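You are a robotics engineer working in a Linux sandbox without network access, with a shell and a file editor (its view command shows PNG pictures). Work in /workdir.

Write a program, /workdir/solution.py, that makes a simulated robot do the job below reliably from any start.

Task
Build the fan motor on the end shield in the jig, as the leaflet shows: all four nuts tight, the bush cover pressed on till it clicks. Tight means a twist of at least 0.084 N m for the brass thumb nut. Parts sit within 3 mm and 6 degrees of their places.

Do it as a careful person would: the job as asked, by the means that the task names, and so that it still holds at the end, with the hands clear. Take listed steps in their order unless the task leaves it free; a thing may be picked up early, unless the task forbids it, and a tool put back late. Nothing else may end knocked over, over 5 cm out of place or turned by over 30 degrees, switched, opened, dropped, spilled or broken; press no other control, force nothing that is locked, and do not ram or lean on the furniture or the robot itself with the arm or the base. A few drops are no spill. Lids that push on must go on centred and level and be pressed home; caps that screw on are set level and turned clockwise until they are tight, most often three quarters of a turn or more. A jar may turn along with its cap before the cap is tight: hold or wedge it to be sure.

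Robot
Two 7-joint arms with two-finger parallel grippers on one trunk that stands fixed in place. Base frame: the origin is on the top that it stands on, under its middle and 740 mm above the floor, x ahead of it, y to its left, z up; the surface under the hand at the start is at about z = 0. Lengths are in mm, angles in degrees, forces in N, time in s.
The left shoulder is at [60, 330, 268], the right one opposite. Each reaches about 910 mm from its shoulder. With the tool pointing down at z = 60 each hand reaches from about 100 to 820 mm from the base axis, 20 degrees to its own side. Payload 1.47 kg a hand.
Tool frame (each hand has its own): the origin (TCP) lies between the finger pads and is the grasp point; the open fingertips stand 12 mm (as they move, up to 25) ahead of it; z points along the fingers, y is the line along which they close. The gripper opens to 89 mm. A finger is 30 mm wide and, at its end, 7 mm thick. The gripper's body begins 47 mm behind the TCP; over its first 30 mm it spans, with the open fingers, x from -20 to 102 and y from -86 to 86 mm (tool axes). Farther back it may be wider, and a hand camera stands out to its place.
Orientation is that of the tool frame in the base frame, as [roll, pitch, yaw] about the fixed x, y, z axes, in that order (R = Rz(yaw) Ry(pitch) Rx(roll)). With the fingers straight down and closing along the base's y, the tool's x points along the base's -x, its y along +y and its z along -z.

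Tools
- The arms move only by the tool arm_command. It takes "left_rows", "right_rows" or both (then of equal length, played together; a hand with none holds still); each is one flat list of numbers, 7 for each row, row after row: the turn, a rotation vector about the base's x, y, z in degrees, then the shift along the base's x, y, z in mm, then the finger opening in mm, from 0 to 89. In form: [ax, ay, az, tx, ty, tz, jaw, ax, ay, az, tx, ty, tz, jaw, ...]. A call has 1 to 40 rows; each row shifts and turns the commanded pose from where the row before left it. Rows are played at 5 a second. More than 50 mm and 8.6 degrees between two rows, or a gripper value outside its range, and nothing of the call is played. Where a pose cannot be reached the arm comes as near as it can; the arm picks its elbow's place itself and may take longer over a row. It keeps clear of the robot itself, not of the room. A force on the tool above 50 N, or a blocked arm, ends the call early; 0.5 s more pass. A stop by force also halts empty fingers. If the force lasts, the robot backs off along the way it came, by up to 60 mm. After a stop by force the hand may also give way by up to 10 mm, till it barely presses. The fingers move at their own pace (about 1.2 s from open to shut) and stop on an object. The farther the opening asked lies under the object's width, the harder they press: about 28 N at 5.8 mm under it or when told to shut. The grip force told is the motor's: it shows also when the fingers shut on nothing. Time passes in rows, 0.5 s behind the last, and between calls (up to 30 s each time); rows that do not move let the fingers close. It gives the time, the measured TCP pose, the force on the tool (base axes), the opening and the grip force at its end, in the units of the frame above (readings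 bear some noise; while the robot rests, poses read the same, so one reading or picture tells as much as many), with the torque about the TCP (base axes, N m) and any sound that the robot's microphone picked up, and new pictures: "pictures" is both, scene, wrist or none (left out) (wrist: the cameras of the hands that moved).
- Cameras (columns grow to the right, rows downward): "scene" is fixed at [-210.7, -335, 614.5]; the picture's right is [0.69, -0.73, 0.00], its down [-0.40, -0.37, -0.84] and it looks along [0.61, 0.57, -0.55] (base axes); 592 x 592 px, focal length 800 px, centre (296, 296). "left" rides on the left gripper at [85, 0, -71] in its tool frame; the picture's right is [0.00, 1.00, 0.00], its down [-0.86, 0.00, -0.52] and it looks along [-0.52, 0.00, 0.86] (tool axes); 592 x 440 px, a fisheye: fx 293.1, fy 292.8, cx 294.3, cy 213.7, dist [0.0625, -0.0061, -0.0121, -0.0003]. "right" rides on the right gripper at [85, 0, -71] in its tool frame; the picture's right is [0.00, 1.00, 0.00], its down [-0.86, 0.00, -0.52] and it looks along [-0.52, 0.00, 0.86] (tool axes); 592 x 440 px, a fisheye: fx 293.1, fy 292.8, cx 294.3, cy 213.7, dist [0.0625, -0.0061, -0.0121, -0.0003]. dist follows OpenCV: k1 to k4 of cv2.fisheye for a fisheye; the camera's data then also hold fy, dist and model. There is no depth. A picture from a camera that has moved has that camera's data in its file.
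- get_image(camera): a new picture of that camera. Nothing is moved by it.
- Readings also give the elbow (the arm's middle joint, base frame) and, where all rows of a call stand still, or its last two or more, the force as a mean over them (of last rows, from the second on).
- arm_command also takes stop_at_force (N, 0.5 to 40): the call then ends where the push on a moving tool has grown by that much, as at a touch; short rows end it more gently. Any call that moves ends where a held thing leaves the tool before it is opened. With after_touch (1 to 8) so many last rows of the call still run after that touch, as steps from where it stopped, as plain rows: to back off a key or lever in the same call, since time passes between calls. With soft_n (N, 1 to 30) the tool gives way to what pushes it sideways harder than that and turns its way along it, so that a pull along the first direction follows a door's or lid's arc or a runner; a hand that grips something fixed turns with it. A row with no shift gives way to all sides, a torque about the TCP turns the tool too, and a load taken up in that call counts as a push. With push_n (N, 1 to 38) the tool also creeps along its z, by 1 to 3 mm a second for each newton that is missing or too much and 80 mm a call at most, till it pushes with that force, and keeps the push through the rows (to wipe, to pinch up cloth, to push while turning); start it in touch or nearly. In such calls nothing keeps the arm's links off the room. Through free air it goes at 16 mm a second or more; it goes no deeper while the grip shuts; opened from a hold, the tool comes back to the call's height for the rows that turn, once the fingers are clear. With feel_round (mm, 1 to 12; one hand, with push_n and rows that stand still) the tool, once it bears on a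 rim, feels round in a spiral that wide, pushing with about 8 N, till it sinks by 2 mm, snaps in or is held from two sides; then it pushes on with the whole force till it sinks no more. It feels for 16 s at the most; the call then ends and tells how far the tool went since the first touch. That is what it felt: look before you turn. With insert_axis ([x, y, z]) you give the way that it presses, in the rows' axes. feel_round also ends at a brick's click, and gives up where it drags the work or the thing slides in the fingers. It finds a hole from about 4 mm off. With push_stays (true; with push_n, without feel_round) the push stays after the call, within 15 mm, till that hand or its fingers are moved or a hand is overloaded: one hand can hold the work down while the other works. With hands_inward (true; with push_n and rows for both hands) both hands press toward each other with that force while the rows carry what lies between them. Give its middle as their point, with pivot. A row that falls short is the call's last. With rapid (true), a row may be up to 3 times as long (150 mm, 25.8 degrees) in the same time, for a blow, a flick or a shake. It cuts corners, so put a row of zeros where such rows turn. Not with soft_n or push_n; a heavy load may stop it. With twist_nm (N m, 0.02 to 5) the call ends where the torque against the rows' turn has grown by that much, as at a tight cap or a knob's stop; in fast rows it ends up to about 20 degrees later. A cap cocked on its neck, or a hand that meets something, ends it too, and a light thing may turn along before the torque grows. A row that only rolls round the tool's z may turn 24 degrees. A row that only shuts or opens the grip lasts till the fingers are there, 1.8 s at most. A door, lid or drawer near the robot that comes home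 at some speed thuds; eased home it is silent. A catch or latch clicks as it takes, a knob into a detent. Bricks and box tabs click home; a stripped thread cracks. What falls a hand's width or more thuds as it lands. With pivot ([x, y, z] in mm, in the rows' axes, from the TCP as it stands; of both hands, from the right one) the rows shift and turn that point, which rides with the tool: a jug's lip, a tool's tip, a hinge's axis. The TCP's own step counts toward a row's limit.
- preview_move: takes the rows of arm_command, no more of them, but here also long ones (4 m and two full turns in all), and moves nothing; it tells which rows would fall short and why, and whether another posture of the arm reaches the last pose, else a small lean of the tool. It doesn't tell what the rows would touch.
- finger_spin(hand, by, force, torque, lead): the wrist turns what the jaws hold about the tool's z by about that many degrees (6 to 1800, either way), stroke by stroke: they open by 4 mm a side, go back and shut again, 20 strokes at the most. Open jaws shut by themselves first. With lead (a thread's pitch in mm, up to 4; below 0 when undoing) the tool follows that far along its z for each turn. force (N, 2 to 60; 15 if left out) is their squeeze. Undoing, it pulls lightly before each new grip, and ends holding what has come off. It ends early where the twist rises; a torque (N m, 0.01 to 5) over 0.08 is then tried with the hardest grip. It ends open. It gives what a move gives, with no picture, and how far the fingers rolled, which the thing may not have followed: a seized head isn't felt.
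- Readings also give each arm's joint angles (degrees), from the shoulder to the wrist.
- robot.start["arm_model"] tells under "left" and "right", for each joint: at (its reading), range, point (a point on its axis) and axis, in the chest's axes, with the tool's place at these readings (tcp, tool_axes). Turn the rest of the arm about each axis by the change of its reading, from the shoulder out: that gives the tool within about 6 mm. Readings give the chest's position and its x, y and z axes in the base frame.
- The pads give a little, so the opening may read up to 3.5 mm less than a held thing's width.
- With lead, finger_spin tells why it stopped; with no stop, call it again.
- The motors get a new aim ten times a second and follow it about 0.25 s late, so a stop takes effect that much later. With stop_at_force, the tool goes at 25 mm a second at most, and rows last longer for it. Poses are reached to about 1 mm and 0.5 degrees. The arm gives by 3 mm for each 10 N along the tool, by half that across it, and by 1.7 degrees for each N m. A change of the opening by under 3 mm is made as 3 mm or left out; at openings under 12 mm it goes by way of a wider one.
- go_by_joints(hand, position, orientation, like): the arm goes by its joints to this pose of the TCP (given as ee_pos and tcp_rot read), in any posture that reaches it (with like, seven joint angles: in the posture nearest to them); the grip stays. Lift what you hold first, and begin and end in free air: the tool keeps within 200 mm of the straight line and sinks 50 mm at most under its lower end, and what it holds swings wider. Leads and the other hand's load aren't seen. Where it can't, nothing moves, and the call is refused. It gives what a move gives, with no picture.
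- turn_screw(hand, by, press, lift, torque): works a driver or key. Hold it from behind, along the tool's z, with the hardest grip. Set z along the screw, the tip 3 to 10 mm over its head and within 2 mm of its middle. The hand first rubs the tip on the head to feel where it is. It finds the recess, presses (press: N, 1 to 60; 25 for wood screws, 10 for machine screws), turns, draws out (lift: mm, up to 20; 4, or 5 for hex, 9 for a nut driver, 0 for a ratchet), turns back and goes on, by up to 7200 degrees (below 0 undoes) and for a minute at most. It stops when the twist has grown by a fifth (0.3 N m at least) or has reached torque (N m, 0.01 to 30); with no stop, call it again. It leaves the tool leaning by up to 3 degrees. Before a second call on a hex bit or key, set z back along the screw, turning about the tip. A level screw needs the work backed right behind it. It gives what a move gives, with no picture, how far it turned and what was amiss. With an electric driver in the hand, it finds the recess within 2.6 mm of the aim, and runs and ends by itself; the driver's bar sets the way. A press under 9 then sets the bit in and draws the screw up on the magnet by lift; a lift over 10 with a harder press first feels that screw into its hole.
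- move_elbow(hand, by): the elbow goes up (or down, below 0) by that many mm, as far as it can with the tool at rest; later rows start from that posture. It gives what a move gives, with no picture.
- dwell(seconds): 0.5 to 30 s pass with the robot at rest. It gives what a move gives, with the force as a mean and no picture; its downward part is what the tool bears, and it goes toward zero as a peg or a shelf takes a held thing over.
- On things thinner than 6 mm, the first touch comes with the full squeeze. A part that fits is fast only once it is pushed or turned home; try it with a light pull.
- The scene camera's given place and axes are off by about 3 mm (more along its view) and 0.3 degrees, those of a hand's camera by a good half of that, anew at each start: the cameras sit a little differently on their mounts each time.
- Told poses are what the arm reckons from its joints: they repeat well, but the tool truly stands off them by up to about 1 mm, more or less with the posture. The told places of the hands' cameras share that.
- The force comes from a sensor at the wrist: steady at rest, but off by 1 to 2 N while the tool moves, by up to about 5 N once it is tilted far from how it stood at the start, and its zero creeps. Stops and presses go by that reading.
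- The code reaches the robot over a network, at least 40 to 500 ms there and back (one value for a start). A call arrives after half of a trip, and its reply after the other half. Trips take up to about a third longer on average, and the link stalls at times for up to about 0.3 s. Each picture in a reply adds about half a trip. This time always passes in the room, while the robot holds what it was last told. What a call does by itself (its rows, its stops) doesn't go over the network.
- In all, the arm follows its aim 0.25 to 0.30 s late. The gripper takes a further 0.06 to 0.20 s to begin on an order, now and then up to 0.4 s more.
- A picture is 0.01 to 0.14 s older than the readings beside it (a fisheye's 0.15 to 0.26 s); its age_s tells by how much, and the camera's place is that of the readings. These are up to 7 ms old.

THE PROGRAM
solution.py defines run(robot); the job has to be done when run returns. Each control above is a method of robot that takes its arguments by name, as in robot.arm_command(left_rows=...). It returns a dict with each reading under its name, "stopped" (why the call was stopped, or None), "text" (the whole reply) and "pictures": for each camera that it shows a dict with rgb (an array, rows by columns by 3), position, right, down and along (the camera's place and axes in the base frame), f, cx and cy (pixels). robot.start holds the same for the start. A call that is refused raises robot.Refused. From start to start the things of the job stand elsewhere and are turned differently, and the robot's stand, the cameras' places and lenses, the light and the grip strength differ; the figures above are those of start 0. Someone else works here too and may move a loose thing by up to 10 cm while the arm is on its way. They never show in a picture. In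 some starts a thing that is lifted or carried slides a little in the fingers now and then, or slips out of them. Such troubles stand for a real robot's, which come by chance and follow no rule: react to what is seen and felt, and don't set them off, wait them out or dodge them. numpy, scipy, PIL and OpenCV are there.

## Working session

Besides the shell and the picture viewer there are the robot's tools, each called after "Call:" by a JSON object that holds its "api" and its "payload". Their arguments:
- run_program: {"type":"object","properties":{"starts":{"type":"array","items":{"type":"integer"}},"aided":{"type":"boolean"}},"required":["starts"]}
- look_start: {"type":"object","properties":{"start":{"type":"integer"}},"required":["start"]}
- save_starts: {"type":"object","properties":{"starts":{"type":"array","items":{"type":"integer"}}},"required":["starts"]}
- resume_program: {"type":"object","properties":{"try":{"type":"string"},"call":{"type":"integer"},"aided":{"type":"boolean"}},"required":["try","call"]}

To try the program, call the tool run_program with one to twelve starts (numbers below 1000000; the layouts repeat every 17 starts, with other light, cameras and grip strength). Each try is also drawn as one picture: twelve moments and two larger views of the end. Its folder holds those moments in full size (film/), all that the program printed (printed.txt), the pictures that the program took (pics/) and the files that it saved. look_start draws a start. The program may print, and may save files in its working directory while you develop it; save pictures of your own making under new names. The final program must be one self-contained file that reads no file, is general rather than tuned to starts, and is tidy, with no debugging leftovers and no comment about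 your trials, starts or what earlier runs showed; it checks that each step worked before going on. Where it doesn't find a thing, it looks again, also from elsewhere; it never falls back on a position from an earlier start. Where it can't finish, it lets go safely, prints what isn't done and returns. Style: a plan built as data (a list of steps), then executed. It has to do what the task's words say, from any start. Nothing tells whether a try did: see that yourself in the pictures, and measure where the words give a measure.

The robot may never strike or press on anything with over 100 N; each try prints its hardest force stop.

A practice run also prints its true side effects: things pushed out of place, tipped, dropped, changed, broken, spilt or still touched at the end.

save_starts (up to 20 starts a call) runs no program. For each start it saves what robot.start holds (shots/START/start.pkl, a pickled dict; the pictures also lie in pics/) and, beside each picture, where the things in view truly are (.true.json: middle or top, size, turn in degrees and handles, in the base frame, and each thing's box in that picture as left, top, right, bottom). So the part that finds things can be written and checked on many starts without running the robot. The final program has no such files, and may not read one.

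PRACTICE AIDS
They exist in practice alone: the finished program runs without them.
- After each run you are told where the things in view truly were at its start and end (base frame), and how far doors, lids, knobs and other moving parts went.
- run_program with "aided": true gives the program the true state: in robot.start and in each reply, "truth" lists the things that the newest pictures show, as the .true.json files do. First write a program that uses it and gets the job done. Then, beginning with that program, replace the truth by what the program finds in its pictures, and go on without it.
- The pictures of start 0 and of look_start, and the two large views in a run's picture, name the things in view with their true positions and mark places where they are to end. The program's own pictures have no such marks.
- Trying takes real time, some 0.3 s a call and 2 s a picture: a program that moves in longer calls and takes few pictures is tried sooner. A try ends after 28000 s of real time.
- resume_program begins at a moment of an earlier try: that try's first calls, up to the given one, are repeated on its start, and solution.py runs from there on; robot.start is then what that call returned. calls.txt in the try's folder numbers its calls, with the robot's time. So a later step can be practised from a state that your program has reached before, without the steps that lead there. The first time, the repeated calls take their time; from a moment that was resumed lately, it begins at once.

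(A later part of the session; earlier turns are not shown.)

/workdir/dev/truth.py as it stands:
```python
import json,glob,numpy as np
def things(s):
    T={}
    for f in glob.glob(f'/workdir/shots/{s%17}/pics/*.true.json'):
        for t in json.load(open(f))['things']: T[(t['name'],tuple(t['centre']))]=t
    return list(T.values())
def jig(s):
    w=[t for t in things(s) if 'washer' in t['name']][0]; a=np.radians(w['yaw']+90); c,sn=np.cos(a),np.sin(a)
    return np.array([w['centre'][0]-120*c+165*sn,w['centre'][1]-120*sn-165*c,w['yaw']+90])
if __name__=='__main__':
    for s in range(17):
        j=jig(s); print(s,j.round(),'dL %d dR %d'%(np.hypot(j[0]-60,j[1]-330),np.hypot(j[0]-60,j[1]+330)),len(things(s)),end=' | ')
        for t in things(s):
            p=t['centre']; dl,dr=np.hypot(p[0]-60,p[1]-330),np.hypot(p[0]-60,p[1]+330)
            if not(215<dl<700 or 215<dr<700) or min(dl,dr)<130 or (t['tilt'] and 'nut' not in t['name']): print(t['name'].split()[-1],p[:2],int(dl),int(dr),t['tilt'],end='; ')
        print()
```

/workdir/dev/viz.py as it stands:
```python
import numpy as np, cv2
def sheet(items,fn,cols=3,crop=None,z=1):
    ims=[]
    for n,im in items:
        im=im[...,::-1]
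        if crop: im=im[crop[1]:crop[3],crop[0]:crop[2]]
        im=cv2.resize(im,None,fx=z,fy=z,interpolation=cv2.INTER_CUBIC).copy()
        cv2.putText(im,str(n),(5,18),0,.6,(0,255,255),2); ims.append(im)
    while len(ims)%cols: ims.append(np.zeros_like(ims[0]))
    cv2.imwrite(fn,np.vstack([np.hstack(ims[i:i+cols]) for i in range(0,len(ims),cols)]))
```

```bash
cd /workdir; for f in runs/01[67]_*/log.txt; do awk -v f=$f '/^STEP/{s=$2" "$3} /feel_ro/{match($0,/feel_ro=[0-9.]+/); a=substr($0,RSTART,RLENGTH); match($0,/first touch: \[[^]]*\]/); b=substr($0,RSTART+12,RLENGTH-12); match($0,/hand\): [^;]*/); print substr(f,6,11), s, a, b, substr($0,RSTART+7,40)}' $f; done; grep -h INSERTED runs/017_*/log.txt | wc -l; n=$(grep -n "not on its stud" runs/017_start68/log.txt | head -1 | cut -d: -f1); sed -n "$((n+60)),$((n+85))p" runs/017_start68/log.txt | grep -v -E "go_by_joints|preview" | cut -c1-200
```

```text
016_start15 1 bush feel_ro=2.5  [-1.4, 0.7, -2.9] it sank and bears again, or is held from
016_start15 8 nut feel_ro=2.5  [-0.5, -3.1, -1.7] 7 626s l 3r j0 push_n=8 feel_ro=2.5 [226
016_start4/ 1 bush feel_ro=2.5  [-0.7, -1.1, -3.6] it sank and bears again, or is held from
016_start4/ 10 nut feel_ro=2.5  [-0.8, 0.4, -5.4] it sank and bears again, or is held from
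016_start4/ 12 bush feel_ro=2.5  [0.3, -1.1, -4.5] it sank and bears again, or is held from
016_start4/ 15 collar feel_ro=2.5  [-3.7, 0.5, -0.1] 9 1951s l 3r j0 push_n=8 feel_ro=2.5 [32
016_start52 1 bush feel_ro=2.5  [-0.3, 2.7, -3.0] it sank and bears again, or is held from
016_start52 4 rotor feel_ro=2.5  [-0.1, 0.6, -1.4] 4 397s r 3r j0 push_n=8 feel_ro=2.5 [249
016_start52 12 bush feel_ro=2.5  [-1.0, 2.0, -3.3] 6 1565s r 3r j0 push_n=20 feel_ro=2.5 [2
016_start52 13 felt feel_ro=2.5  7 1629s l 3r j25 push_n=8 feel_ro=2.5 [2
016_start56 0 capacitor feel_ro=2.5  [-2.8, -0.1, -9.9] it sank and bears again, or is held from
016_start56 1 bush feel_ro=2.5  [-2.0, -0.4, -3.5] it sank and bears again, or is held from
016_start56 2 felt feel_ro=2.5  [0.2, -0.3, 0.0] 2 304s l 3r j25 push_n=8 feel_ro=2.5 [33
016_start56 3 stator feel_ro=2.5  [-2.1, 1.3, -42.1] it sank and bears again, or is held from
016_start56 10 nut feel_ro=2.5  [-1.1, 0.3, -5.3] it sank and bears again, or is held from
016_start56 12 bush feel_ro=2.5  [-0.2, 0.6, -4.4] it sank and bears again, or is held from
016_start56 14 cover feel_ro=2.5  [-0.5, 1.5, 0.7] it sank and bears again, or is held from
016_start56 15 collar feel_ro=2.5  [-3.8, 2.9, 0.8] it sank and bears again, or is held from
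016_start58 1 bush feel_ro=2.5  [-0.6, -1.2, -5.4] it sank and bears again, or is held from
016_start58 11 nut feel_ro=2.5  [0.6, 0.2, -0.7] it sank and bears again, or is held from
016_start58 12 bush feel_ro=2.5  [-1.5, -1.6, -4.0] it sank and bears again, or is held from
016_start58 14 cover feel_ro=2.5  [-0.6, -1.3, -0.1] 2 1797s r 3r j0 push_n=8 feel_ro=2.5 [29
016_start58 15 collar feel_ro=2.5  [-1.1, 1.0, -23.0] it sank and bears again, or is held from
016_start59 1 bush feel_ro=2.5  [1.3, 0.8, -4.2] it sank and bears again, or is held from
016_start59 4 rotor feel_ro=2.5  [-0.1, 1.1, -1.2] 0 432s l 3r j0 push_n=8 feel_ro=2.5 [328
016_start59 8 nut feel_ro=2.5  [-3.8, -2.8, -2.2] 3 728s l 3r j0 push_n=8 feel_ro=2.5 [291
016_start59 9 nut feel_ro=2.5  [-1.1, 0.6, -5.6] it sank and bears again, or is held from
016_start59 10 nut feel_ro=2.5  [-0.1, -0.4, -2.1] 8 1190s l 3r j0 push_n=8 feel_ro=2.5 [32
016_start59 12 bush feel_ro=2.5  [1.3, 1.8, -4.2] 2 1691s l 3r j0 push_n=20 feel_ro=2.5 [3
016_start59 13 felt feel_ro=2.5  [0.1, -0.2, -8.5] 4 1763s l 3r j25 push_n=8 feel_ro=2.5 [3
016_start59 14 cover feel_ro=2.5  [-0.3, -2.3, -24.5] it sank and bears again, or is held from
016_start59 15 collar feel_ro=2.5  [-1.9, 1.0, -22.8] it sank and bears again, or is held from
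016_start6/ 1 bush feel_ro=2.5  [0.0, -1.0, -3.6] it sank and bears again, or is held from
016_start6/ 4 rotor feel_ro=2.5  [0.9, -3.2, -1.7] 5 444s l 3r j0 push_n=8 feel_ro=2.5 [201
016_start61 1 bush feel_ro=2.5  [0.8, 0.7, -4.8] it sank and bears again, or is held from
016_start61 2 felt feel_ro=2.5  the held thing left the tool; the comman
016_start61 2 felt feel_ro=3.5  [-0.9, 0.3, -4.3] it sank and bears again, or is held from
016_start61 4 rotor feel_ro=2.5  [-0.8, 1.2, -1.0] 8 569s r 3r j0 push_n=8 feel_ro=2.5 [249
016_start61 7 front feel_ro=2.5  [1.2, -0.7, -0.4] 3 720s l 3r j0 push_n=8 feel_ro=2.5 [250
016_start61 9 nut feel_ro=2.5  [0.9, 0.1, -0.9] it sank and bears again, or is held from
016_start61 12 bush feel_ro=2.5  [1.2, 0.9, -4.3] it sank and bears again, or is held from
016_start61 13 felt feel_ro=2.5  [0.0, -0.1, -9.7] 8 1986s l 3r j25 push_n=8 feel_ro=2.5 [2
016_start61 14 cover feel_ro=2.5  [-1.3, -1.4, -24.1] it sank and bears again, or is held from
016_start61 15 collar feel_ro=2.5  [0.1, 1.1, -0.2] it sank and bears again, or is held from
016_start63 1 bush feel_ro=2.5  [-0.8, -0.9, -3.6] 7 207s l 3r j0 push_n=20 feel_ro=2.5 [29
016_start63 2 felt feel_ro=2.5  1 264s l 3r j25 push_n=8 feel_ro=2.5 [29
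016_start63 4 rotor feel_ro=2.5  [-0.4, 1.1, -1.7] 3 406s l 3r j0 push_n=8 feel_ro=2.5 [300
016_start63 7 front feel_ro=2.5  [-1.8, 1.2, -0.1] 3 559s r 3r j0 push_n=8 feel_ro=2.5 [299
016_start63 9 nut feel_ro=2.5  [0.8, -0.8, -1.0] 1 931s r 3r j0 push_n=8 feel_ro=2.5 [324
016_start63 10 nut feel_ro=2.5  [1.2, 0.4, -1.1] 8 1164s l 3r j0 push_n=8 feel_ro=2.5 [27
016_start63 12 bush feel_ro=2.5  [-1.9, 2.6, -4.1] 2 1680s l 3r j0 push_n=20 feel_ro=2.5 [2
016_start63 13 felt feel_ro=2.5  9 1738s l 3r j25 push_n=8 feel_ro=2.5 [2
016_start64 1 bush feel_ro=2.5  [0.7, 1.3, -4.0] 6 205s r 3r j0 push_n=20 feel_ro=2.5 [25
016_start64 2 felt feel_ro=2.5  [0.2, 0.3, 0.0] 2 270s l 3r j25 push_n=8 feel_ro=2.5 [25
016_start64 4 rotor feel_ro=2.5  [-0.7, 1.2, -1.1] 1 382s l 3r j0 push_n=8 feel_ro=2.5 [249
016_start64 10 nut feel_ro=2.5  [0.7, -0.5, -0.9] 8 1213s r 3r j0 push_n=8 feel_ro=2.5 [22
016_start65 0 capacitor feel_ro=2.5  [-1.6, -1.3, 0.2] it sank and bears again, or is held from
016_start65 1 bush feel_ro=2.5  [-0.1, 2.3, -4.1] it sank and bears again, or is held from
016_start65 9 nut feel_ro=2.5  [-0.2, 0.2, -5.4] it sank and bears again, or is held from
016_start65 9 nut feel_ro=3.5  [0.7, -0.8, -0.5] it sank and bears again, or is held from
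017_start52 1 bush feel_ro=2.5  [-1.6, 1.8, -3.2] it sank and bears again, or is held from
017_start52 2 felt feel_ro=2.5  [0.6, -0.2, 0.1] 2 261s l 3r j25 push_n=8 feel_ro=2.5 [25
017_start52 4 rotor feel_ro=2.5  [-0.9, 1.8, -1.5] 3 426s r 3r j0 push_n=8 feel_ro=2.5 [249
017_start52 11 nut feel_ro=2.5  [-0.8, -0.5, -5.4] it sank and bears again, or is held from
017_start52 12 bush feel_ro=2.5  [-1.9, 0.2, -3.3] 0 1584s r 3r j0 push_n=20 feel_ro=2.5 [2
017_start52 13 felt feel_ro=2.5  [0.0, -1.0, 0.1] 5 1655s l 3r j25 push_n=8 feel_ro=2.5 [2
017_start52 15 collar feel_ro=2.5  [-0.6, -1.2, -23.1] it sank and bears again, or is held from
017_start54 1 bush feel_ro=2.5  [-0.5, -1.1, -2.8] it sank and bears again, or is held from
017_start54 2 felt feel_ro=2.5  3 273s l 3r j25 push_n=8 feel_ro=2.5 [24
017_start54 9 nut feel_ro=2.5  [-2.6, 1.2, 0.5] it sank and bears again, or is held from
017_start54 11 nut feel_ro=2.5  [0.0, 1.9, -0.4] it sank and bears again, or is held from
017_start56 1 bush feel_ro=2.5  [-0.3, -1.5, -2.9] it sank and bears again, or is held from
017_start56 2 felt feel_ro=2.5  [-1.1, -0.7, 0.2] it sank and bears again, or is held from
017_start56 3 stator feel_ro=2.5  [-1.4, 1.5, -42.1] it sank and bears again, or is held from
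017_start56 9 nut feel_ro=2.5  [-0.8, -0.4, -5.5] it sank and bears again, or is held from
017_start56 11 nut feel_ro=2.5  [-1.8, 0.4, -5.9] it sank and bears again, or is held from
017_start56 12 bush feel_ro=2.5  [-0.4, -1.0, -4.3] it sank and bears again, or is held from
017_start56 13 felt feel_ro=2.5  [-0.3, -0.3, -0.5] 3 1689s l 3r j25 push_n=8 feel_ro=2.5 [3
017_start6/ 0 capacitor feel_ro=2.5  [-3.4, 2.1, -10.1] it sank and bears again, or is held from
017_start6/ 1 bush feel_ro=2.5  [-1.5, 0.0, -4.3] 3 294s r 3r j0 push_n=20 feel_ro=2.5 [19
017_start6/ 2 felt feel_ro=2.5  [-1.2, -0.7, 0.0] 5 373s l 3r j25 push_n=8 feel_ro=2.5 [19
017_start6/ 4 rotor feel_ro=2.5  [-0.6, 1.0, -1.7] 6 504s l 3r j0 push_n=8 feel_ro=2.5 [200
017_start6/ 8 nut feel_ro=2.5  [-1.2, 0.2, -5.7] it sank and bears again, or is held from
017_start6/ 9 nut feel_ro=2.5  [-0.6, -0.2, -5.9] it sank and bears again, or is held from
017_start64 1 bush feel_ro=2.5  [-0.2, -0.3, -4.8] it sank and bears again, or is held from
017_start64 4 rotor feel_ro=2.5  [-0.8, 0.9, -1.1] 8 370s l 3r j0 push_n=8 feel_ro=2.5 [249
017_start64 8 nut feel_ro=2.5  [-0.5, -1.0, -6.4] it sank and bears again, or is held from
017_start64 12 bush feel_ro=2.5  [-0.8, 0.5, -4.5] 12 2180s r 3r j0 push_n=20 feel_ro=2.5 [
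017_start64 14 cover feel_ro=2.5  [-0.2, -1.7, -24.7] it sank and bears again, or is held from
017_start64 15 collar feel_ro=2.5  [0.3, -1.0, -23.2] it sank and bears again, or is held from
017_start65 0 capacitor feel_ro=2.5  [-1.2, 0.3, -8.9] it sank and bears again, or is held from
017_start65 1 bush feel_ro=2.5  [-1.0, -0.3, -4.1] it sank and bears again, or is held from
017_start65 2 felt feel_ro=2.5  [-2.1, 1.4, 0.2] 7 277s l 3r j25 push_n=8 feel_ro=2.5 [32
017_start65 7 front feel_ro=2.5  [-0.8, 0.7, -17.0] it sank and bears again, or is held from
017_start65 12 bush feel_ro=2.5  [0.1, 2.5, -3.6] it sank and bears again, or is held from
017_start68 1 bush feel_ro=2.5  [-1.1, -0.7, -4.1] it sank and bears again, or is held from
017_start68 2 felt feel_ro=2.5  [-3.9, 1.0, 0.0] 7 252s l 3r j25 push_n=8 feel_ro=2.5 [29
017_start68 7 front feel_ro=2.5  [-1.1, 0.2, -29.5] it sank and bears again, or is held from
017_start68 8 nut feel_ro=2.5  [-2.6, -4.2, -2.1] 7 581s l 3r j0 push_n=8 feel_ro=2.5 [274
017_start68 10 nut feel_ro=2.5  [-0.7, 0.3, -1.9] 2 1070s l 3r j0 push_n=8 feel_ro=2.5 [27
017_start68 11 nut feel_ro=2.5  [-4.5, -11.1, -5.7] it sank and bears again, or is held from
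017_start68 11 nut feel_ro=2.5  [-1.5, -2.2, -0.1] it sank and bears again, or is held from
017_start68 12 bush feel_ro=2.5  [-2.2, -0.8, -4.6] 8 1713s l 3r j0 push_n=20 feel_ro=2.5 [2
017_start68 14 cover feel_ro=2.5  [-1.5, 0.0, -24.1] it sank and bears again, or is held from
017_start68 15 collar feel_ro=2.5  [-1.1, 0.6, -22.7] it sank and bears again, or is held from
017_start70 1 bush feel_ro=2.5  [-0.5, 1.4, -4.1] 6 236s l 3r j0 push_n=20 feel_ro=2.5 [29
017_start70 10 nut feel_ro=2.5  [-0.6, -1.2, -5.7] it sank and bears again, or is held from
017_start70 12 bush feel_ro=2.5  [-0.2, -0.3, -4.3] 4 1565s l 3r j0 push_n=20 feel_ro=2.5 [2
017_start70 14 cover feel_ro=2.5  [-0.2, -1.2, -24.6] it sank and bears again, or is held from
017_start77 1 bush feel_ro=2.5  [-1.4, -0.9, -4.2] it sank and bears again, or is held from
017_start77 2 felt feel_ro=2.5  [0.2, -0.9, 0.1] 5 311s l 3r j25 push_n=8 feel_ro=2.5 [30
017_start77 4 rotor feel_ro=2.5  [-0.9, 1.4, -1.6] 4 709s r 3r j0 push_n=8 feel_ro=2.5 [299
017_start77 12 bush feel_ro=2.5  [0.0, 0.0, -3.0] 7 2057s r 3r j0 push_n=20 feel_ro=2.5 [3
017_start77 13 felt feel_ro=2.5  [-0.4, 0.0, -10.4] it sank and bears again, or is held from
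017_start77 14 cover feel_ro=2.5  [-0.4, -2.1, -24.7] it sank and bears again, or is held from
017_start77 15 collar feel_ro=2.5  [-0.4, -1.4, -22.6] it sank and bears again, or is held from
017_start79 1 bush feel_ro=2.5  [-0.2, 0.0, -4.1] it sank and bears again, or is held from
017_start79 12 bush feel_ro=2.5  [2.1, 0.5, -39.8] it sank and bears again, or is held from
017_start79 15 collar feel_ro=2.5  [-0.7, 0.7, -22.9] it sank and bears again, or is held from
017_start79 15 collar feel_ro=3.5  [-2.0, 2.3, -0.6] 0 1716s l 3r j0 push_n=8 feel_ro=3.5 [32
017_start84 1 bush feel_ro=2.5  [0.2, 1.0, -4.1] it sank and bears again, or is held from
017_start84 2 felt feel_ro=2.5  [0.2, -0.6, -11.0] it sank and bears again, or is held from
017_start84 3 stator feel_ro=2.5  [-0.3, -0.6, -0.8] 8 320s r 3r j0 push_n=8 feel_ro=2.5 [300
017_start84 9 nut feel_ro=2.5  [0.0, 4.8, -1.7] 6 926s l 3r j0 push_n=8 feel_ro=2.5 [323
017_start84 12 bush feel_ro=2.5  [-0.5, 0.7, -4.1] 2 1709s r 3r j0 push_n=20 feel_ro=2.5 [2
017_start84 13 felt feel_ro=2.5  4 1776s l 3r j25 push_n=8 feel_ro=2.5 [3
017_start84 14 cover feel_ro=2.5  [-1.6, 0.1, -24.1] it sank and bears again, or is held from
017_start84 15 collar feel_ro=2.5  [-1.5, 1.2, -23.3] it sank and bears again, or is held from
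168
  . 751 1489s l 5r j0 [355.5  62.4  72.5] F [-0.1  0.6 -0.4] w 12.5 27.9 e3/0
  . 755 1494s l 2r j0 picture=wrist [306.7 240.6 177.4] F [ 0.1  0.5 -0.3] w 12.5 28.0 e1/-2
   fit nut share 0.62 [-0.1 -0.1 -0.1] turn 0.0
 LOAD shift [0. 0. 0.] lean 0.0 nut@[306.7 240.6 153.5] ax[-0.01, 0.0, 1.0] yaw-90 TRUE [307.0, 240.0, 153.0] yaw -105.0 tilt 1 z [145.0, 162.0]
   fit 44 share 0.57 [0.4 0.3 0. ] turn 0.1
  . 756 1496s l 1r j0 [323.  241.6 177.2] F [-0.1  0.4 -0.3] w 12.5 27.9 e-0/0
  . 757 1498s l 10r j0 stop_at=4 [323.2 241.7 131.8] F [0.  0.5 0. ] w 12.5 28.2 e-0/0
  . 758 1499s l 1r j0 [322.2 241.1 130.8] F [ 0.   0.6 -0.2] w 12.5 28.1 e0/-1
  . 759 1500s l 1r j0 [323.7 241.1 131.8] F [ 0.   0.8 -0.2] w 12.5 27.5 e-0/0
  . 760 1501s l 1r j0 [323.1 242.2 131.6] F [ 0.   0.7 -0.4] w 12.5 27.7 e-0/1
  . 761 1503s l 13r j0 stop_at=4 [323.2 241.4 125.6] F [-0.1  0.4 -0.4] w 12.5 27.9 e-0/1 TOUCH
  . 762 1509s l 3r j0 push_n=8 feel_ro=2.5 [321.7 238.7 120.2] F [ 1.7  3.4 -0.8] w 12.5 28.0 e1/-3 the left tool went since the first touch: [-1.5, -2.2, -0.1] stopped in row 3 (left hand): it sank a
 INSERTED height 3.8 off [-1.1 -2.5  3.8]
  . 763 1572s l finger_spin by=1800 lead=0.7 torque=0.12 [323.2 240.7 117.9] F [-0.2  0.4 -0.3] w 20.0 0.0 e-45/133 fingers rolled: 1120.0 strokes: 7
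  . 764 1632s l finger_spin by=1800 lead=0.7 torque=0.12 [323.8 241.1 115.6] F [ 0.2  0.4 -0.3] w 20.0 0.0 e-47/138 fingers rolled: 900.0 strokes: 6
  . 765 1656s l finger_spin by=1800 lead=0.7 torque=0.12 [323.2 241.3 115.5] F [ 0.3  0.5 -0.3] w 20.0 0.1 e-25/66 fingers rolled: 133.0 strokes: 3 stopped: the twist at the wrist rose to the torque a
  . 766 1658s l 7r j20 [322.7 241.6 170.2] F [ 0.3  0.2 -0.4] w 20.0 0.0 e-22/76
  . 767 1659s l 2r j20 picture=wrist [322.7 241.6 169.9] F [ 0.4  0.2 -0.4] w 20.0 0.0 e-22/76
 AFTER nut [323.2 241.3  84. ] TRUE [323.0, 241.0, 92.0] yaw -116.0 tilt 0 z [84.0, 101.0]
STEP 12 bush call 767 t 1659 real 4765
  . 770 1661s l 1r j27 [322.7 241.6 169.8] F [ 0.2  0.2 -0.2] w 26.8 0.1 e-22/76
  . 771 1662s l move_elbow by=200 [322.9 241.7 170. ] F [ 0.2  0.3 -0.5] w 26.8 0.0 e-14/47 left hand out of reach, approached as far as the arm can: row 1
  . 774 1666s l 2r j27 [218.2 438.4  68.2] F [0.  0.3 0.1] w 26.8 0.1 e-36/105
```

```bash
cd /workdir; cat runs/017_start64/printed.txt; n=$(grep -n "does not come to stand" runs/017_start64/log.txt | head -1 | cut -d: -f1); awk -v n=$n 'NR<=n+40 && NR>=n-260' runs/017_start64/log.txt | grep -E "TAKE|INSPECT|OPEN_END|TROUBLE|STEP|left the tool" | cut -c1-210 | tail -48
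```

```text
Trying again: the nut is not in the fingers.
Trying again: the nut does not come to stand.
 INSPECT nut@[141.6  54.1   6.3] ax[-0.29, 0.96, 0.0] yaw107 -> None score 0.08 TRUE [142.0, 54.0, 7.0] yaw 16.0 tilt 90 z [-2.0, 15.0]
 INSPECT nut@[142.4  53.4   8.5] ax[0.0, 0.0, 1.0] yaw-0 -> None score 0.22 TRUE [142.0, 54.0, 7.0] yaw 16.0 tilt 90 z [-2.0, 15.0]
 INSPECT nut@[145.1  54.    6.3] ax[-0.22, 0.98, 0.0] yaw103 -> nut@[141.8  54.    6.3] ax[-0.28, 0.96, 0.0] yaw106 score 0.69 TRUE [142.0, 54.0, 7.0] yaw 16.0 tilt 90 z [-2.0, 15.0]
 TAKE l use nut@[141.8  54.    6.3] ax[-0.28, 0.96, 0.0] yaw106 [-73. 299.  27.  -0.  -0.] > [-88. 440.  28. -92.  68.]
 OPEN_END 0.57 true True
 INSPECT nut@[141.8  54.    6.3] ax[-0.28, 0.96, 0.0] yaw106 -> None score 0.09 TRUE [142.0, 54.0, 7.0] yaw 16.0 tilt 90 z [-2.0, 15.0]
 INSPECT nut@[145.2  53.9   6.3] ax[0.23, -0.97, 0.0] yaw-76 -> nut@[142.   53.9   6.3] ax[0.25, -0.97, 0.0] yaw-76 score 0.61 TRUE [142.0, 54.0, 7.0] yaw 16.0 tilt 90 z [-2.0, 15.0]
 TAKE l use nut@[142.   53.9   6.3] ax[0.25, -0.97, 0.0] yaw-76 [-74. 299.  27.  -2.  -0.] > [-88. 440.  28. -92.  68.]
 OPEN_END 0.73 true False
 INSPECT nut@[141.9  54.4   6.3] ax[-0.25, 0.97, 0.0] yaw104 -> None score 0.09 TRUE [142.0, 54.0, 7.0] yaw 16.0 tilt 90 z [-2.0, 15.0]
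 INSPECT nut@[137.1  52.3   6.3] ax[0.22, -0.98, 0.0] yaw-77 -> nut@[142.3  54.    6.3] ax[0.27, -0.96, 0.0] yaw-74 score 0.63 TRUE [142.0, 54.0, 7.0] yaw 16.0 tilt 90 z [-2.0, 15.0]
 TAKE l use nut@[142.3  54.    6.3] ax[0.27, -0.96, 0.0] yaw-74 [-73. 299.  27.  -1.  -0.] > [-88. 440.  28. -92.  68.]
 OPEN_END 0.64 true False
 INSPECT nut@[142.1  54.4   6.3] ax[-0.27, 0.96, 0.0] yaw106 -> None score 0.11 TRUE [142.0, 54.0, 7.0] yaw 16.0 tilt 90 z [-2.0, 15.0]
 INSPECT nut@[144.9  54.5   6.3] ax[0.23, -0.97, 0.0] yaw-77 -> nut@[142.5  53.9   6.3] ax[0.22, -0.98, 0.0] yaw-77 score 0.60 TRUE [142.0, 54.0, 7.0] yaw 16.0 tilt 90 z [-2.0, 15.0]
 TAKE l use nut@[142.5  53.9   6.3] ax[0.22, -0.98, 0.0] yaw-77 [-73. 299.  27.  -4.  -0.] > [-88. 440.  28. -92.  68.]
 OPEN_END 0.52 true False
 INSPECT nut@[142.4  54.4   6.3] ax[-0.22, 0.98, 0.0] yaw103 -> None score 0.02 TRUE [142.0, 54.0, 7.0] yaw 16.0 tilt 90 z [-2.0, 15.0]
 INSPECT nut@[143.2  53.8   6.3] ax[0.51, -0.86, 0.0] yaw-59 -> None score 0.27 TRUE [142.0, 54.0, 7.0] yaw 16.0 tilt 90 z [-2.0, 15.0]
 INSPECT nut@[145.2  53.8   6.3] ax[0.24, -0.97, 0.0] yaw-76 -> nut@[141.6  53.6   6.3] ax[0.31, -0.95, 0.0] yaw-72 score 0.63 TRUE [142.0, 54.0, 7.0] yaw 16.0 tilt 90 z [-2.0, 15.0]
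 TAKE l use nut@[141.6  53.6   6.3] ax[0.31, -0.95, 0.0] yaw-72 [-73. 299.  27.   1.   0.] > [-88. 440.  28. -92.  68.]
 OPEN_END 0.65 true True
 INSPECT nut@[141.5  54.1   6.3] ax[-0.31, 0.95, 0.0] yaw108 -> None score 0.11 TRUE [142.0, 54.0, 7.0] yaw 16.0 tilt 90 z [-2.0, 15.0]
 INSPECT nut@[145.1  49.4   6.3] ax[0.97, 0.23, 0.0] yaw14 -> nut@[141.4  53.3   6.3] ax[0.24, -0.97, 0.0] yaw-76 score 0.58 TRUE [142.0, 54.0, 7.0] yaw 16.0 tilt 90 z [-2.0, 15.0]
 INSPECT nut@[141.4  53.3   6.3] ax[0.24, -0.97, 0.0] yaw-76 -> None score 0.01 TRUE [142.0, 54.0, 7.0] yaw 16.0 tilt 90 z [-2.0, 15.0]
 INSPECT nut@[144.6  51.9   8.5] ax[0.0, 0.0, 1.0] yaw0 -> None score 0.20 TRUE [142.0, 54.0, 7.0] yaw 16.0 tilt 90 z [-2.0, 15.0]
 INSPECT nut@[143.8  54.    6.3] ax[0.5, -0.86, 0.0] yaw-60 -> nut@[141.9  52.8   6.3] ax[0.25, -0.97, 0.0] yaw-75 score 0.32 TRUE [142.0, 54.0, 7.0] yaw 16.0 tilt 90 z [-2.0, 15.0]
 TAKE r SHIFT nut@[141.9  52.8   6.3] ax[0.25, -0.97, 0.0] yaw-75 [ 77. 382.  27.  27.  -0.] > [ 78. 438.  27. -45.   0.]
 TROUBLE fit the nut does not come to stand
STEP 11 nut call 1087 t 1867 real 4072
 INSPECT nut@[159.4 106.1   6.3] ax[0.84, 0.55, -0.0] yaw-57 -> nut@[158.9 106.7   6.3] ax[0.85, 0.53, -0.0] yaw-58 score 0.75 TRUE [160.0, 107.0, 7.0] yaw -57.0 tilt 90 z [0.0, 13.0]
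 TAKE r use nut@[158.9 106.7   6.3] ax[0.85, 0.53, -0.0] yaw-58 [ 76. 455.  27. -45.  -0.] > [ 37. 394.  28.  61.  68.]
 OPEN_END 0.11 true True
 INSPECT nut@[375.  -81.3   8.5] ax[-0.0, 0.0, 1.0] yaw98 -> nut@[375.9 -84.7   8.5] ax[-0.0, 0.0, 1.0] yaw98 score 0.63 TRUE [376.0, -85.0, 9.0] yaw -79.0 tilt 0 z [0.0, 17.0]
 TAKE r use nut@[375.9 -84.7   8.5] ax[-0.0, 0.0, 1.0] yaw98 [ 38. 400.  32.   0.  -0.] > [ 57. 385. 116.  33.   0.]
 OPEN_END 0.07 true False
```

```bash
cd /workdir; for s in 79 84; do cat runs/017_start$s/printed.txt; n=$(grep -n "no clear way" runs/017_start$s/log.txt | head -1 | cut -d: -f1); awk -v n=$n 'NR<=n+14 && NR>=n-16' runs/017_start$s/log.txt | grep -v "^   fit" | sed -E 's/ F \[[^]]*\] w [0-9.]+ [0-9.-]+//' | cut -c1-250; done; for s in 52 56 65 68 70 77; do echo $s; cat runs/017_start$s/printed.txt; done
```

```text
Trying again: the right arm has no clear way.
  . 446 753s r 1r j25 [ 120.  -104.3   68. ] e4/9
  . 447 756s r 11r j25 stop_at=5 [ 118.6 -104.1   26.1] e5/7
  . 448 757s r 1r j25 [ 119.5 -105.2   27.2] e5/7
  . 449 758s r 1r j25 [ 119.2 -104.3   26.6] e4/5
  . 450 758s r 1r j25 [ 119.2 -104.2   26.7] e5/7
  . 451 760s r 2r j25 picture=wrist [ 119.2 -104.3   26.6] e5/7
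 OPEN_END 0.03 true False
  . 452 761s r 1r j0 [ 119.1 -104.5   26.5] e5/8
  . 453 762s r 3r j0 [ 119.1 -104.5   26.5] e5/8
  . 454 764s r 6r j0 [ 118.7 -104.5   67.3] e5/12
  . 456 765s r go_by_joints [133.1  -0.9  62.7] e4/2
  . 457 767s r go_by_joints [140.4 103.4  59.4] e2/-1
  . 458 768s r go_by_joints [139.9 103.   59.3] e1/-8
  . 459 769s r go_by_joints [140.2 103.3  59.5] e-0/-9
  . 460 770s r go_by_joints [140.1 103.5  59.8] e-1/-6
  REFUSED go_by_joints it found no way there; nothing moved
 TROUBLE fit the right arm has no clear way
  . 462 preview r ["right hand would fall short: row 3, 4, 5, 6, 7, 8, 9, 10, 11, 12, 13, 14, 15, 16, 17, 18, 19, 20, 21, 22, 23, 24 (row 3: the arm would meet the robot's body; short by 3.0 mm and 12.0 degrees; another posture of the arm reaches the
  . 463 preview r ["right hand would fall short: row 2, 3, 4, 5, 6, 7, 8, 9, 10, 11, 12, 13, 14, 15, 16, 17, 18, 19, 20, 21, 22, 23, 24 (row 2: the arm would meet the robot's body; short by 1.0 mm and 5.0 degrees; another posture of the arm reaches t
  . 466 772s r go_by_joints [139.5 103.2  58.8] e1/-10
  . 467 773s r go_by_joints [139.6 103.6  59.9] e3/-10
  . 468 774s r go_by_joints [140.  103.5  59.7] e2/-2
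  . 469 775s r 1r j0 [148.2 101.2  60.7] e2/-2
  . 470 777s r go_by_joints [147.9 101.4  60.5] e1/-8
  . 471 778s r go_by_joints [147.6 101.7  61.4] e0/-10
  . 472 779s r go_by_joints [148.1 101.2  61. ] e-0/-7
  . 473 781s r 5r j0 stop_at=4 [147.2 101.2  39.9] e-0/-8
  . 474 784s r 17r j0 stop_at=2 [147.5 101.3  31.2] e-0/-9 TOUCH
  . 475 785s r 1r j25 [147.5 101.3  31.1] e-0/-9
  . 476 787s r 6r j25 [147.6 101.6  76.6] e0/-7
STEP 9 nut call 476 t 787 real 1823
Trying again: the right arm has no clear way.
  . 659 1339s r 1r j25 [161.5  57.4  67. ] e-1/0
  . 660 1340s r 2r j25 picture=wrist [161.5  57.4  67.2] e-1/1
 INSPECT nut@[150.9  60.    6.3] ax[0.98, -0.21, 0.0] yaw78 -> nut@[151.2  59.8   6.3] ax[0.98, -0.21, 0.0] yaw78 score 0.85 TRUE [152.0, 60.0, 7.0] yaw 78.0 tilt 90 z [0.0, 13.0]
 TAKE r use nut@[151.2  59.8   6.3] ax[0.98, -0.21, 0.0] yaw78 [ 75. 401.  27. -88.  -0.] > [ 80. 440.  28. -92.  68.]
  . 664 1345s r 11r j25 stop_at=5 [161.2  57.5  26.3] e-1/0
  . 665 1346s r 1r j25 [162.3  57.8  27.7] e-1/1
  . 666 1346s r 1r j25 [161.3  57.3  26.3] e-1/0
  . 667 1347s r 1r j25 [161.3  57.4  26.5] e-1/0
  . 668 1349s r 1r j0 [161.3  57.4  26.5] e-1/0
  . 669 1350s r 3r j0 [161.3  57.4  26.5] e-1/0
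  . 670 1352s r 6r j0 [162.1  57.5  67.6] e-0/0
  . 672 1354s r 2r j0 [141.  102.5  60.5] e2/-2
  . 673 1355s r go_by_joints [140.6 102.8  60.1] e2/-8
  . 674 1357s r go_by_joints [140.1 102.4  60.5] e0/-9
  . 675 1359s r go_by_joints [139.8 103.1  60.6] e-0/-7
  REFUSED go_by_joints it found no way there; nothing moved
 TROUBLE fit the right arm has no clear way
  . 677 preview r ["right hand would fall short: row 3, 4, 5, 6, 7, 8, 9, 10, 11, 12, 13, 14, 15, 16, 17, 18, 19, 20, 21, 22, 23, 24 (row 3: the arm would meet the robot's body; short by 3.0 mm and 12.0 degrees; another posture of the arm reaches the
  . 680 1361s r go_by_joints [139.2 102.9  60.2] e1/-11
  . 681 1362s r go_by_joints [139.9 103.1  60.7] e3/-10
  . 682 1364s r go_by_joints [140.  102.8  60.7] e2/-2
  . 683 1365s r 1r j0 [148.  101.   61.7] e2/-2
  . 684 1366s r go_by_joints [148.2 101.4  61.2] e-2/-4
  . 685 1367s r go_by_joints [147.8 100.8  61.1] e-0/-9
  . 686 1368s r go_by_joints [148.3 101.7  61.1] e-1/-7
  . 687 1370s r 5r j0 stop_at=4 [147.8 101.2  39.9] e-1/-7
  . 688 1374s r 17r j0 stop_at=2 [147.  100.4  30.6] e-1/-9 TOUCH
  . 689 1375s r 1r j25 [147.1 100.4  30.5] e-1/-8
  . 690 1377s r 6r j25 [147.6 100.   76. ] e0/-7
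STEP 11 nut call 690 t 1377 real 3367
  . 694 1378s r go_by_joints [147.5  99.4  76.1] e1/-10
52
56
65
68
Trying again: the nut is not on its stud.
70
Trying again: the nut is not in the fingers.
77
```

```bash
cd /workdir; cat src/c_vision.py; sed -n '60,90p' dev/T.py
```

```text
# ---------------------------------------------------------------- pictures

TRIALS = np.random.default_rng(0).normal(size=(3000, 6)) * np.linspace(0, 1.3, 3000)[:, None] ** 0.5


def sample(image, pixels, blend=cv2.INTER_LINEAR):
    pixels = np.atleast_2d(pixels).astype(np.float32)
    grid = pixels.reshape(len(pixels), -1, 2)
    values = cv2.remap(image, grid, None, blend, borderMode=cv2.BORDER_REPLICATE)
    return values.reshape(pixels.shape[:-1] + image.shape[2:])


def tone(rgb):
    """Brightness, redness and blueness, all as logarithms."""
    logs = np.log(np.maximum(rgb, 0) + 6)
    return np.stack([logs.mean(-1), logs[..., 0] - logs[..., 1], logs[..., 2] - logs[..., 1]], -1)


class View:
    """A hand camera's picture, and where it was taken from."""

    def __init__(self, picture, tool, width, mount):
        self.rgb = cv2.GaussianBlur(picture["rgb"].astype(np.float32), (0, 0), 0.7)
        self.focal = np.array([picture["f"], picture["fy"]])
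        self.middle = np.array([picture["cx"], picture["cy"]])
        self.lens = np.polynomial.Polynomial([0, 1, *np.c_[np.zeros(4), picture["dist"]].ravel()])
        self.tool, self.width = tool, width
        self.pose = tool @ mount
        self.eye = self.pose[:3, 3]
        self.hand = Body(hand_shape(round(width)), tool)
        self.slopes = [cv2.Sobel(self.rgb, -1, *order, scale=1 / 8) for order in ((1, 0), (0, 1))]

    def project(self, points):
        local = apply(inv(self.pose), points)
        off_axis = np.minimum(np.arctan2(norm(local[..., :2], axis=-1), local[..., 2]), 1.3)
        return self.middle + self.focal * unit(local[..., :2]) * self.lens(off_axis)[..., None]

    def locate(self, pixels, height):
        """Where the rays of these pixels come down to that height."""
        flat = (pixels - self.middle) / self.focal
        angles = np.linspace(0, 1.3, 200)
        off_axis = np.interp(norm(flat, axis=-1, keepdims=True), self.lens(angles), angles)
        ray = np.concatenate([unit(flat) * np.sin(off_axis), np.cos(off_axis)], -1) @ self.pose[:3, :3].T
        return self.eye + ray * (height - self.eye[2]) / np.minimum(ray[..., 2:], -0.05)

    def shows(self, points, blockers=(), margin=1.5):
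        pixels = self.project(points)
        shown = (pixels > 3).all(-1) & (pixels < np.array(self.rgb.shape[1::-1]) - 4).all(-1)
        shown &= norm((pixels - self.middle) / self.focal, axis=-1) < 1.12
        for blocker in blockers:
            shown[shown] = ~blocker.hides(points[shown], self.eye, margin)
        return shown

    @cached_property
    def ground(self):
        """The point of the bench behind every other pixel."""
        rows, columns = np.mgrid[:self.rgb.shape[0]:2, :self.rgb.shape[1]:2]
        return self.locate(np.dstack([columns, rows]) + 0.5, 0)

    def open_ground(self, known):
        """Marks the pixels that show the bench, or something on it other than the known bodies."""
        shown = self.shows(self.ground, [self.hand, *known], 3) & (norm(self.ground - self.eye, axis=-1) < 750)
        return cv2.resize(shown.astype(np.float32), self.rgb.shape[1::-1], interpolation=cv2.INTER_NEAREST)

    def mat_tone(self, ground):
        away = norm(self.ground - self.tool[:3, 3] * (1, 1, 0), axis=-1) + 1e4 * (ground[::2, ::2] == 0)
        return np.median(tone(self.rgb[::2, ::2][away <= max(250, np.percentile(away, 1))]), axis=0)

    def edges_near(self, pixels, normals, reach):
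        """How strong an edge runs across each normal, in half pixels from -reach to reach."""
        spots = pixels[:, None] + np.arange(-reach, reach + 0.1, 0.5)[:, None] * normals[:, None]
        across, down = (sample(slope, spots, cv2.INTER_CUBIC) for slope in self.slopes)
        x, y = normals.T[..., None, None]
        return np.maximum(norm(across * x + down * y, axis=-1) - 0.5 * norm(down * x - across * y, axis=-1), 0)

    def fit(self, body, spread, blockers=(), axes=np.eye(4)):
        """Lays a body's edges on those of the picture. The spread tells how far it may be off along
        and about the axes. Returns the body where it is seen, and the share of its edges found."""
        about = axes.copy()
        about[:3, 3] = body.middle
        spread, state, share = np.array(spread, float), np.zeros(6), 0

        def guess():
            return body.moved(about @ frame(*np.reshape(state * spread, (2, 3))) @ inv(about))

        for reach in (None, 2.5, 2, 1.5, 1.5):
            points, tangents = guess().outline(self.eye)
            shown = self.shows(points, blockers)
            if shown.sum() < 12:
                return body, 0
            points, tangents = points[shown], tangents[shown]
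            pixels = self.project(points)
            normals = unit(self.project(points + 0.1 * tangents) - pixels)[:, ::-1] * (-1, 1)
            pull = np.stack([10 * ((self.project(points + 0.1 * axis) - pixels) * normals).sum(1)
                             for axis in about[:3, :3].T], 1)
            effect = np.c_[pull, np.radians(np.cross(apply(inv(about), points), pull))] * spread
            if reach is None:
                state = self.rough_fit(pixels, normals, effect)
                continue
            offset, trust = self.nearest_edges(pixels, normals, reach)
            step = np.zeros(6)
            for _ in range(6):
                miss = offset - effect @ step
                weight = 3 * trust / (1 + (miss / (0.35 * reach)) ** 2) ** 2
                step += np.linalg.solve(effect.T * weight @ effect + np.eye(6),
                                        effect.T @ (weight * miss) - state - step)
            state = state + step
            share = np.mean(trust * (abs(offset - effect @ step) < 0.8))
        return guess(), share

    def rough_fit(self, pixels, normals, effect):
        reach = int(np.clip(3 * norm(effect, axis=1).max(), 3, 30))
        strength = self.edges_near(pixels, normals, reach)
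        strength = (strength / (cv2.dilate(strength, np.ones((1, 9))) + 2)) ** 2
        places = np.clip(np.rint(2 * (TRIALS @ effect.T + reach)).astype(int), 0, 4 * reach)
        votes = strength[np.arange(len(pixels)), places].mean(1)
        return TRIALS[np.argmax(votes - 0.005 * (TRIALS ** 2 * effect.any(0)).sum(1))]

    def nearest_edges(self, pixels, normals, reach):
        strength = self.edges_near(pixels, normals, reach + 0.5)
        before, here, after = strength[:, :-2], strength[:, 1:-1], strength[:, 2:]
        offsets = np.arange(-reach, reach + 0.1, 0.5)
        peaks = here * (here >= before) * (here > after)
        best = np.arange(len(pixels)), np.argmax(peaks * np.exp(-(offsets / reach) ** 2), axis=1)
        between = 0.25 * (before - after)[best] / np.minimum((before + after - 2 * here)[best], -1e-6)
        return offsets[best[1]] + np.clip(between, -0.25, 0.25), peaks[best] ** 2 / (peaks[best] ** 2 + 9)


class Search:
    """What a picture shows on the bench besides the known bodies."""

    def __init__(self, view, known):
        self.view = view
        self.ground = view.open_ground(known)
        self.mat = view.mat_tone(self.ground)
        bright, red, blue = np.moveaxis(tone(cv2.GaussianBlur(view.rgb, (0, 0), 0.6)) - self.mat, -1, 0)
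        other = (np.hypot(red, blue) > 0.125) | (bright < -0.85) | (bright > 0.55)
        other = cv2.morphologyEx((other * self.ground).astype(np.uint8), cv2.MORPH_CLOSE, np.ones((2, 2)))
        outlines = cv2.findContours(other, cv2.RETR_EXTERNAL, cv2.CHAIN_APPROX_NONE)[0]
        self.things = cv2.drawContours(other, outlines, -1, 1, cv2.FILLED) * self.ground

    def blobs(self):
        """The middle and the half width, in pixels, of each thick spot."""
        depth = cv2.GaussianBlur(cv2.distanceTransform(self.things.astype(np.uint8), cv2.DIST_L2, 5), (0, 0), 1)
        while depth.max() > 1.6:
            row, column = np.unravel_index(depth.argmax(), depth.shape)
            yield np.array([column, row]), depth[row, column]
            cv2.circle(depth, (int(column), int(row)), int(1.4 * depth[row, column] + 2), 0, cv2.FILLED)

    def match(self, body, slack):
        """Slides a body's picture by up to slack pixels. Returns how well its top covers a thing with
        nothing round it, the body at that place, and the tone that it covers. Sides are left out, as
        they mirror the mat."""
        solids = [apply(body.pose, wireframe((solid,))) for solid in body.shape]
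        pixels = self.view.project(np.vstack(solids))
        corner = np.floor(pixels.min(0)).astype(int) - 6
        size = np.ceil(pixels.max(0)).astype(int) + 7 - corner
        top, whole = np.zeros((2, *size[::-1]), np.float32)
        for points in solids:
            pixels = np.rint(self.view.project(points) - corner).astype(np.int32)
            high = points[:, 2] >= points[:, 2].max() - min(0.55 * np.ptp(points[:, 2]), 9)
            cv2.fillConvexPoly(top, cv2.convexHull(pixels[high]), 1)
            cv2.fillConvexPoly(whole, cv2.convexHull(pixels), 1)
        halo = cv2.dilate(whole, np.ones((9, 9))) - cv2.dilate(whole, np.ones((3, 3)))

        def cut(image, start, extent):
            return cv2.warpAffine(image, np.c_[np.eye(2), -start], tuple(map(int, extent)), flags=cv2.INTER_NEAREST)

        (covered, spilt), (seen, seen_round) = (
            [cv2.matchTemplate(cut(image, corner - slack, size + 2 * slack), mask, cv2.TM_CCORR) / mask.sum()
             for mask in (top, halo)] for image in (self.things, self.ground))
        scores = covered / np.maximum(seen, 0.3) ** 0.7 - spilt / np.maximum(seen_round, 0.3)
        shift = np.array(np.unravel_index(scores.argmax(), scores.shape)[::-1]) - slack
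        weight = top * cut(self.things, corner + shift, size) + 1e-6
        colour = np.tensordot(weight, cut(self.view.rgb, corner + shift, size), 2) / weight.sum()
        middle = body.middle
        place = self.view.locate(self.view.project(middle) + shift, middle[2])
        return scores.max(), body.moved(frame(place - middle)), tone(colour) - self.mat

    def likeness(self, thing, slack):
        score, thing, colour = self.match(thing, slack)
        return score * tone_likeness(colour, thing.part), thing

    def sees(self, thing):
        """The share of a thing that this picture shows."""
        return sample(self.ground, self.view.project(thing.points)).mean()

    def misses(self, thing):
        """Whether the picture shows that a thing is gone from its place."""
        if self.sees(thing) < 0.85:
            return False
        score, _, colour = self.match(thing, 6)
        return score < 0.15 or tone_likeness(colour, thing.part) < 0.07

    def guesses(self, parts, known):
        """For each blob that is no known thing and each part that it may be, where that part would be."""
        view = self.view
        for pixel, half_width in self.blobs():
            if any(thing.hides(view.locate(pixel, 0), view.eye, 3) for thing in known):
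                continue
            patch = cv2.getRectSubPix(view.rgb, (int(1.5 * half_width) + 1,) * 2, pixel.astype(float))
            colour = tone(patch.mean((0, 1))) - self.mat
            size = half_width * norm(view.locate(pixel, 15) - view.eye) / view.focal[0]
            for part in parts:
                expected = np.sort(np.ptp(wireframe(part.shape[:1]), axis=0)[:2])[0] / 2
                if not 0.45 < size / expected < 2.2 or tone_likeness(colour, part) < 0.1:
                    continue
                for ways in part.resting():
                    tries = [self.likeness(self.placed(thing, pixel), 2 + int(half_width / 2)) for thing in ways]
                    chosen = []
                    for score, thing in sorted(tries, key=itemgetter(0), reverse=True):
                        if score > 0.25 and all(turn_between(thing.pose, other) > 25 for other in chosen):
                            chosen.append(thing.pose)
                            yield view.fit(thing, (2.5, 2.5, 0, 0, 0, 5), [view.hand])
                        if len(chosen) == (5 if part is ROTOR else 1):
                            break

    def placed(self, body, pixel):
        """The body with the top of its first solid at that pixel."""
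        points = apply(body.pose, wireframe(body.shape[:1]))
        top = np.append(points[:, :2].mean(0), points[:, 2].max())
        return body.moved(frame(self.view.locate(pixel, top[2]) - top))


def tone_likeness(colour, part):
    return 1 / (1 + norm((colour - part.tone) / (1.1, 0.2, 0.22)) ** 4)


def identify(searches, wanted, known=()):
    """The new things that agree best with all these pictures, for as many wanted parts as are seen."""
    ranked = []
    for search in searches:
        for thing, share in search.guesses(dict.fromkeys(wanted), known):
            witnesses = [other for other in searches if other is search or other.sees(thing) > 0.85]
            score = np.average([other.likeness(thing, 3)[0] for other in witnesses],
                               weights=[norm(other.view.eye - thing.middle) ** -2 for other in witnesses])
            usual = thing.part is ROTOR or thing.upright != (thing.part is NUT)
            nearness = 1 - norm(search.view.eye - thing.middle) / 3000
            ranked.append((score * (0.25 + share) * nearness * (1 if usual else 0.8), thing))
    wanted, found = list(wanted), []
    for score, thing in sorted(ranked, key=itemgetter(0), reverse=True):
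        clear = all(min(other.distance(thing.middle), thing.distance(other.middle)) > 3 for other in (*known, *found))
        if score > 0.3 and thing.part in wanted and clear:
            wanted.remove(thing.part)
            found.append(thing)
    return found


def find_jig(views):
    """The jig's pose: the motor's axis, with x toward the capacitor's pocket."""
    fits = [(0, None)]
    for view in views:
        search = Search(view, [Body(ROBOT, np.eye(4))])
        for pixel, half_width in search.blobs():
            if not 40 < half_width * norm(view.locate(pixel, 20) - view.eye) / view.focal[0] < 90:
                continue
            jigs = [Body(JIG[:1], frame(turn=(0, 0, yaw))) for yaw in range(0, 90, 6)]
            score, jig, _ = max((search.match(search.placed(jig, pixel), 15) for jig in jigs), key=itemgetter(0))
            for yaw in range(0, 360, 90) if score > 0.5 else ():
                pose = jig.pose @ frame((10, 0, 0), (0, 0, yaw)) @ frame((-10, 0, 0))
                body, share = view.fit(Body(JIG + REAR_SHIELD, pose), (5, 5, 0, 0, 0, 3), [view.hand])
                fits.append((share * search.sees(body), body.pose))
    share, pose = max(fits, key=itemgetter(0))
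    return pose if share > 0.4 else None


def find_leaflet(views, jig):
    """The pose of the middle of the leaflet's lower edge, where its pale sheet meets the mat."""
    sheet = [(0.5 * z, y, z) for z in (3, 8) for y in range(-203, 204, 29)]
    sheet += [(0.5 * z, y, z) for z in (5, 15, 25) for y in (-205, 205)]
    mat = [(-4, y, 0) for y in range(-203, 204, 29)] + [(x, y, 0) for x in (0, 5, 10) for y in (-218, 218)]
    maps = []
    for view in views:
        search = Search(view, [Body(ROBOT, np.eye(4)), Body(JIG + RACK + WALLS, jig)])
        bright, red, _ = np.moveaxis(tone(view.rgb) - search.mat, -1, 0)
        pale = np.clip(np.minimum(bright / 0.4, red / 0.15), 0, 1) * 2 - 1
        maps.append(np.dstack([pale * search.ground, search.ground]).astype(np.float32))
    pose, score = jig, 0
    for grid in ((range(120, 290, 5), range(-200, 201, 40), range(-14, 15, 2)),
                 (range(-6, 7, 2), range(-80, 81, 4), range(-2, 3))):
        poses = [pose @ frame((x, y, 0), (0, 0, yaw)) for x, y, yaw in product(*grid)]
        points = np.array([apply(option, sheet + mat) for option in poses])
        votes = sum(sample(image, view.project(points)) for view, image in zip(views, maps))
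        scores = (votes[..., 0] / (votes[..., 1] + 0.3) * np.repeat([1, -1], [len(sheet), len(mat)])).mean(1)
        pose, score = poses[scores.argmax()], scores.max()
    return pose if score > 0.4 else None


def examine(view, thing, expected):
    """Tries each way in which a thing may rest about there on a close picture, and favours the expected one.
    Returns the thing as it is seen, and how well."""
    def refined(guess, favour):
        for spread in (3, 1):
            guess, share = view.fit(guess, (spread, spread, 0, 0, 0, 2 * spread), [view.hand])
        return guess, favour * share * (shading(view, guess) if thing.part is NUT and share else 1)

    pixel = view.project(thing.middle)
    others = [thing, *(way.moved(frame(view.locate(pixel, way.middle[2]) - way.middle))
                       for ways in thing.part.resting() for way in ways)]
    tries = [refined(expected, 1.1), *(refined(other, 1) for other in others if not expected.on_post)]
    return max(tries, key=itemgetter(1))


def shading(view, nut):
    """How well the bright spots on a nut are those that face up; its other faces mirror the dark mat."""
    pixels = view.project(nut.points)
    pixels = np.dstack(np.meshgrid(*np.linspace(pixels.min(0), pixels.max(0), 30).T)).reshape(-1, 2)
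    rays = view.locate(pixels, 0) - view.eye
    enter, leave = nut.shape[0].crossing(apply(inv(nut.pose), view.eye), rays @ nut.pose[:3, :3], -0.5)
    points = (view.eye + rays * enter[:, None])[enter < leave]
    upward = nut.distance(points + (0, 0, 0.05)) - nut.distance(points)
    return np.corrcoef(upward, tone(sample(view.rgb, pixels[enter < leave]))[:, 0])[0, 1]


def hollowness(view, nut):
    """How much darker than the rest of it the middle of the end is that is taken for a nut's top."""
    nut, _ = view.fit(nut, (0.7, 0.7, 0, 0, 0, 2), [view.hand])
    x, y = np.mgrid[-4.5:4.6:0.5, -4.5:4.6:0.5].reshape(2, -1)
    x, y = x[np.hypot(x, y) < 4.6], y[np.hypot(x, y) < 4.6]
    bright = tone(sample(view.rgb, view.project(apply(nut.pose, np.c_[x, y, 0 * x + nut.part.height]))))[:, 0]
    return np.median(bright) - np.percentile(bright[np.hypot(x, y) < 2.6], 15)
import hashlib
PARTS={p.name:p for p in NAMES.values()}
def meta(d):
    out=[]
    with open(d+'/meta.pkl','rb') as f:
        while True:
            try: out.append(pickle.load(f))
            except EOFError: return out
def shots(d):
    ims={}
    for f in glob.glob(d+'/pics/*.png'):
        im=np.ascontiguousarray(cv2.imread(f)[...,::-1]); ims[hashlib.md5(im.tobytes()).hexdigest()]=im
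    out=[]
    for m in meta(d):
        if m['kind']=='shot' and m['md5'] in ims:
            m['cam']['rgb']=ims[m['md5']]; m['view']=View(m['cam'],m['tool'],m['w'],m['mount']); out.append(m)
    return out
def bench_of(st):
    b=Bench((),st['room_jig'],st['leaflet'],[s.part for s in PLAN]); b.motor=Body(b.motor.shape,st['jig'])
    for s in PLAN[:st['step']]: b.build(s)
    b.loose=[Thing(PARTS[n].shape,p,PARTS[n],k) for n,p,k in st['loose']]; return b
```

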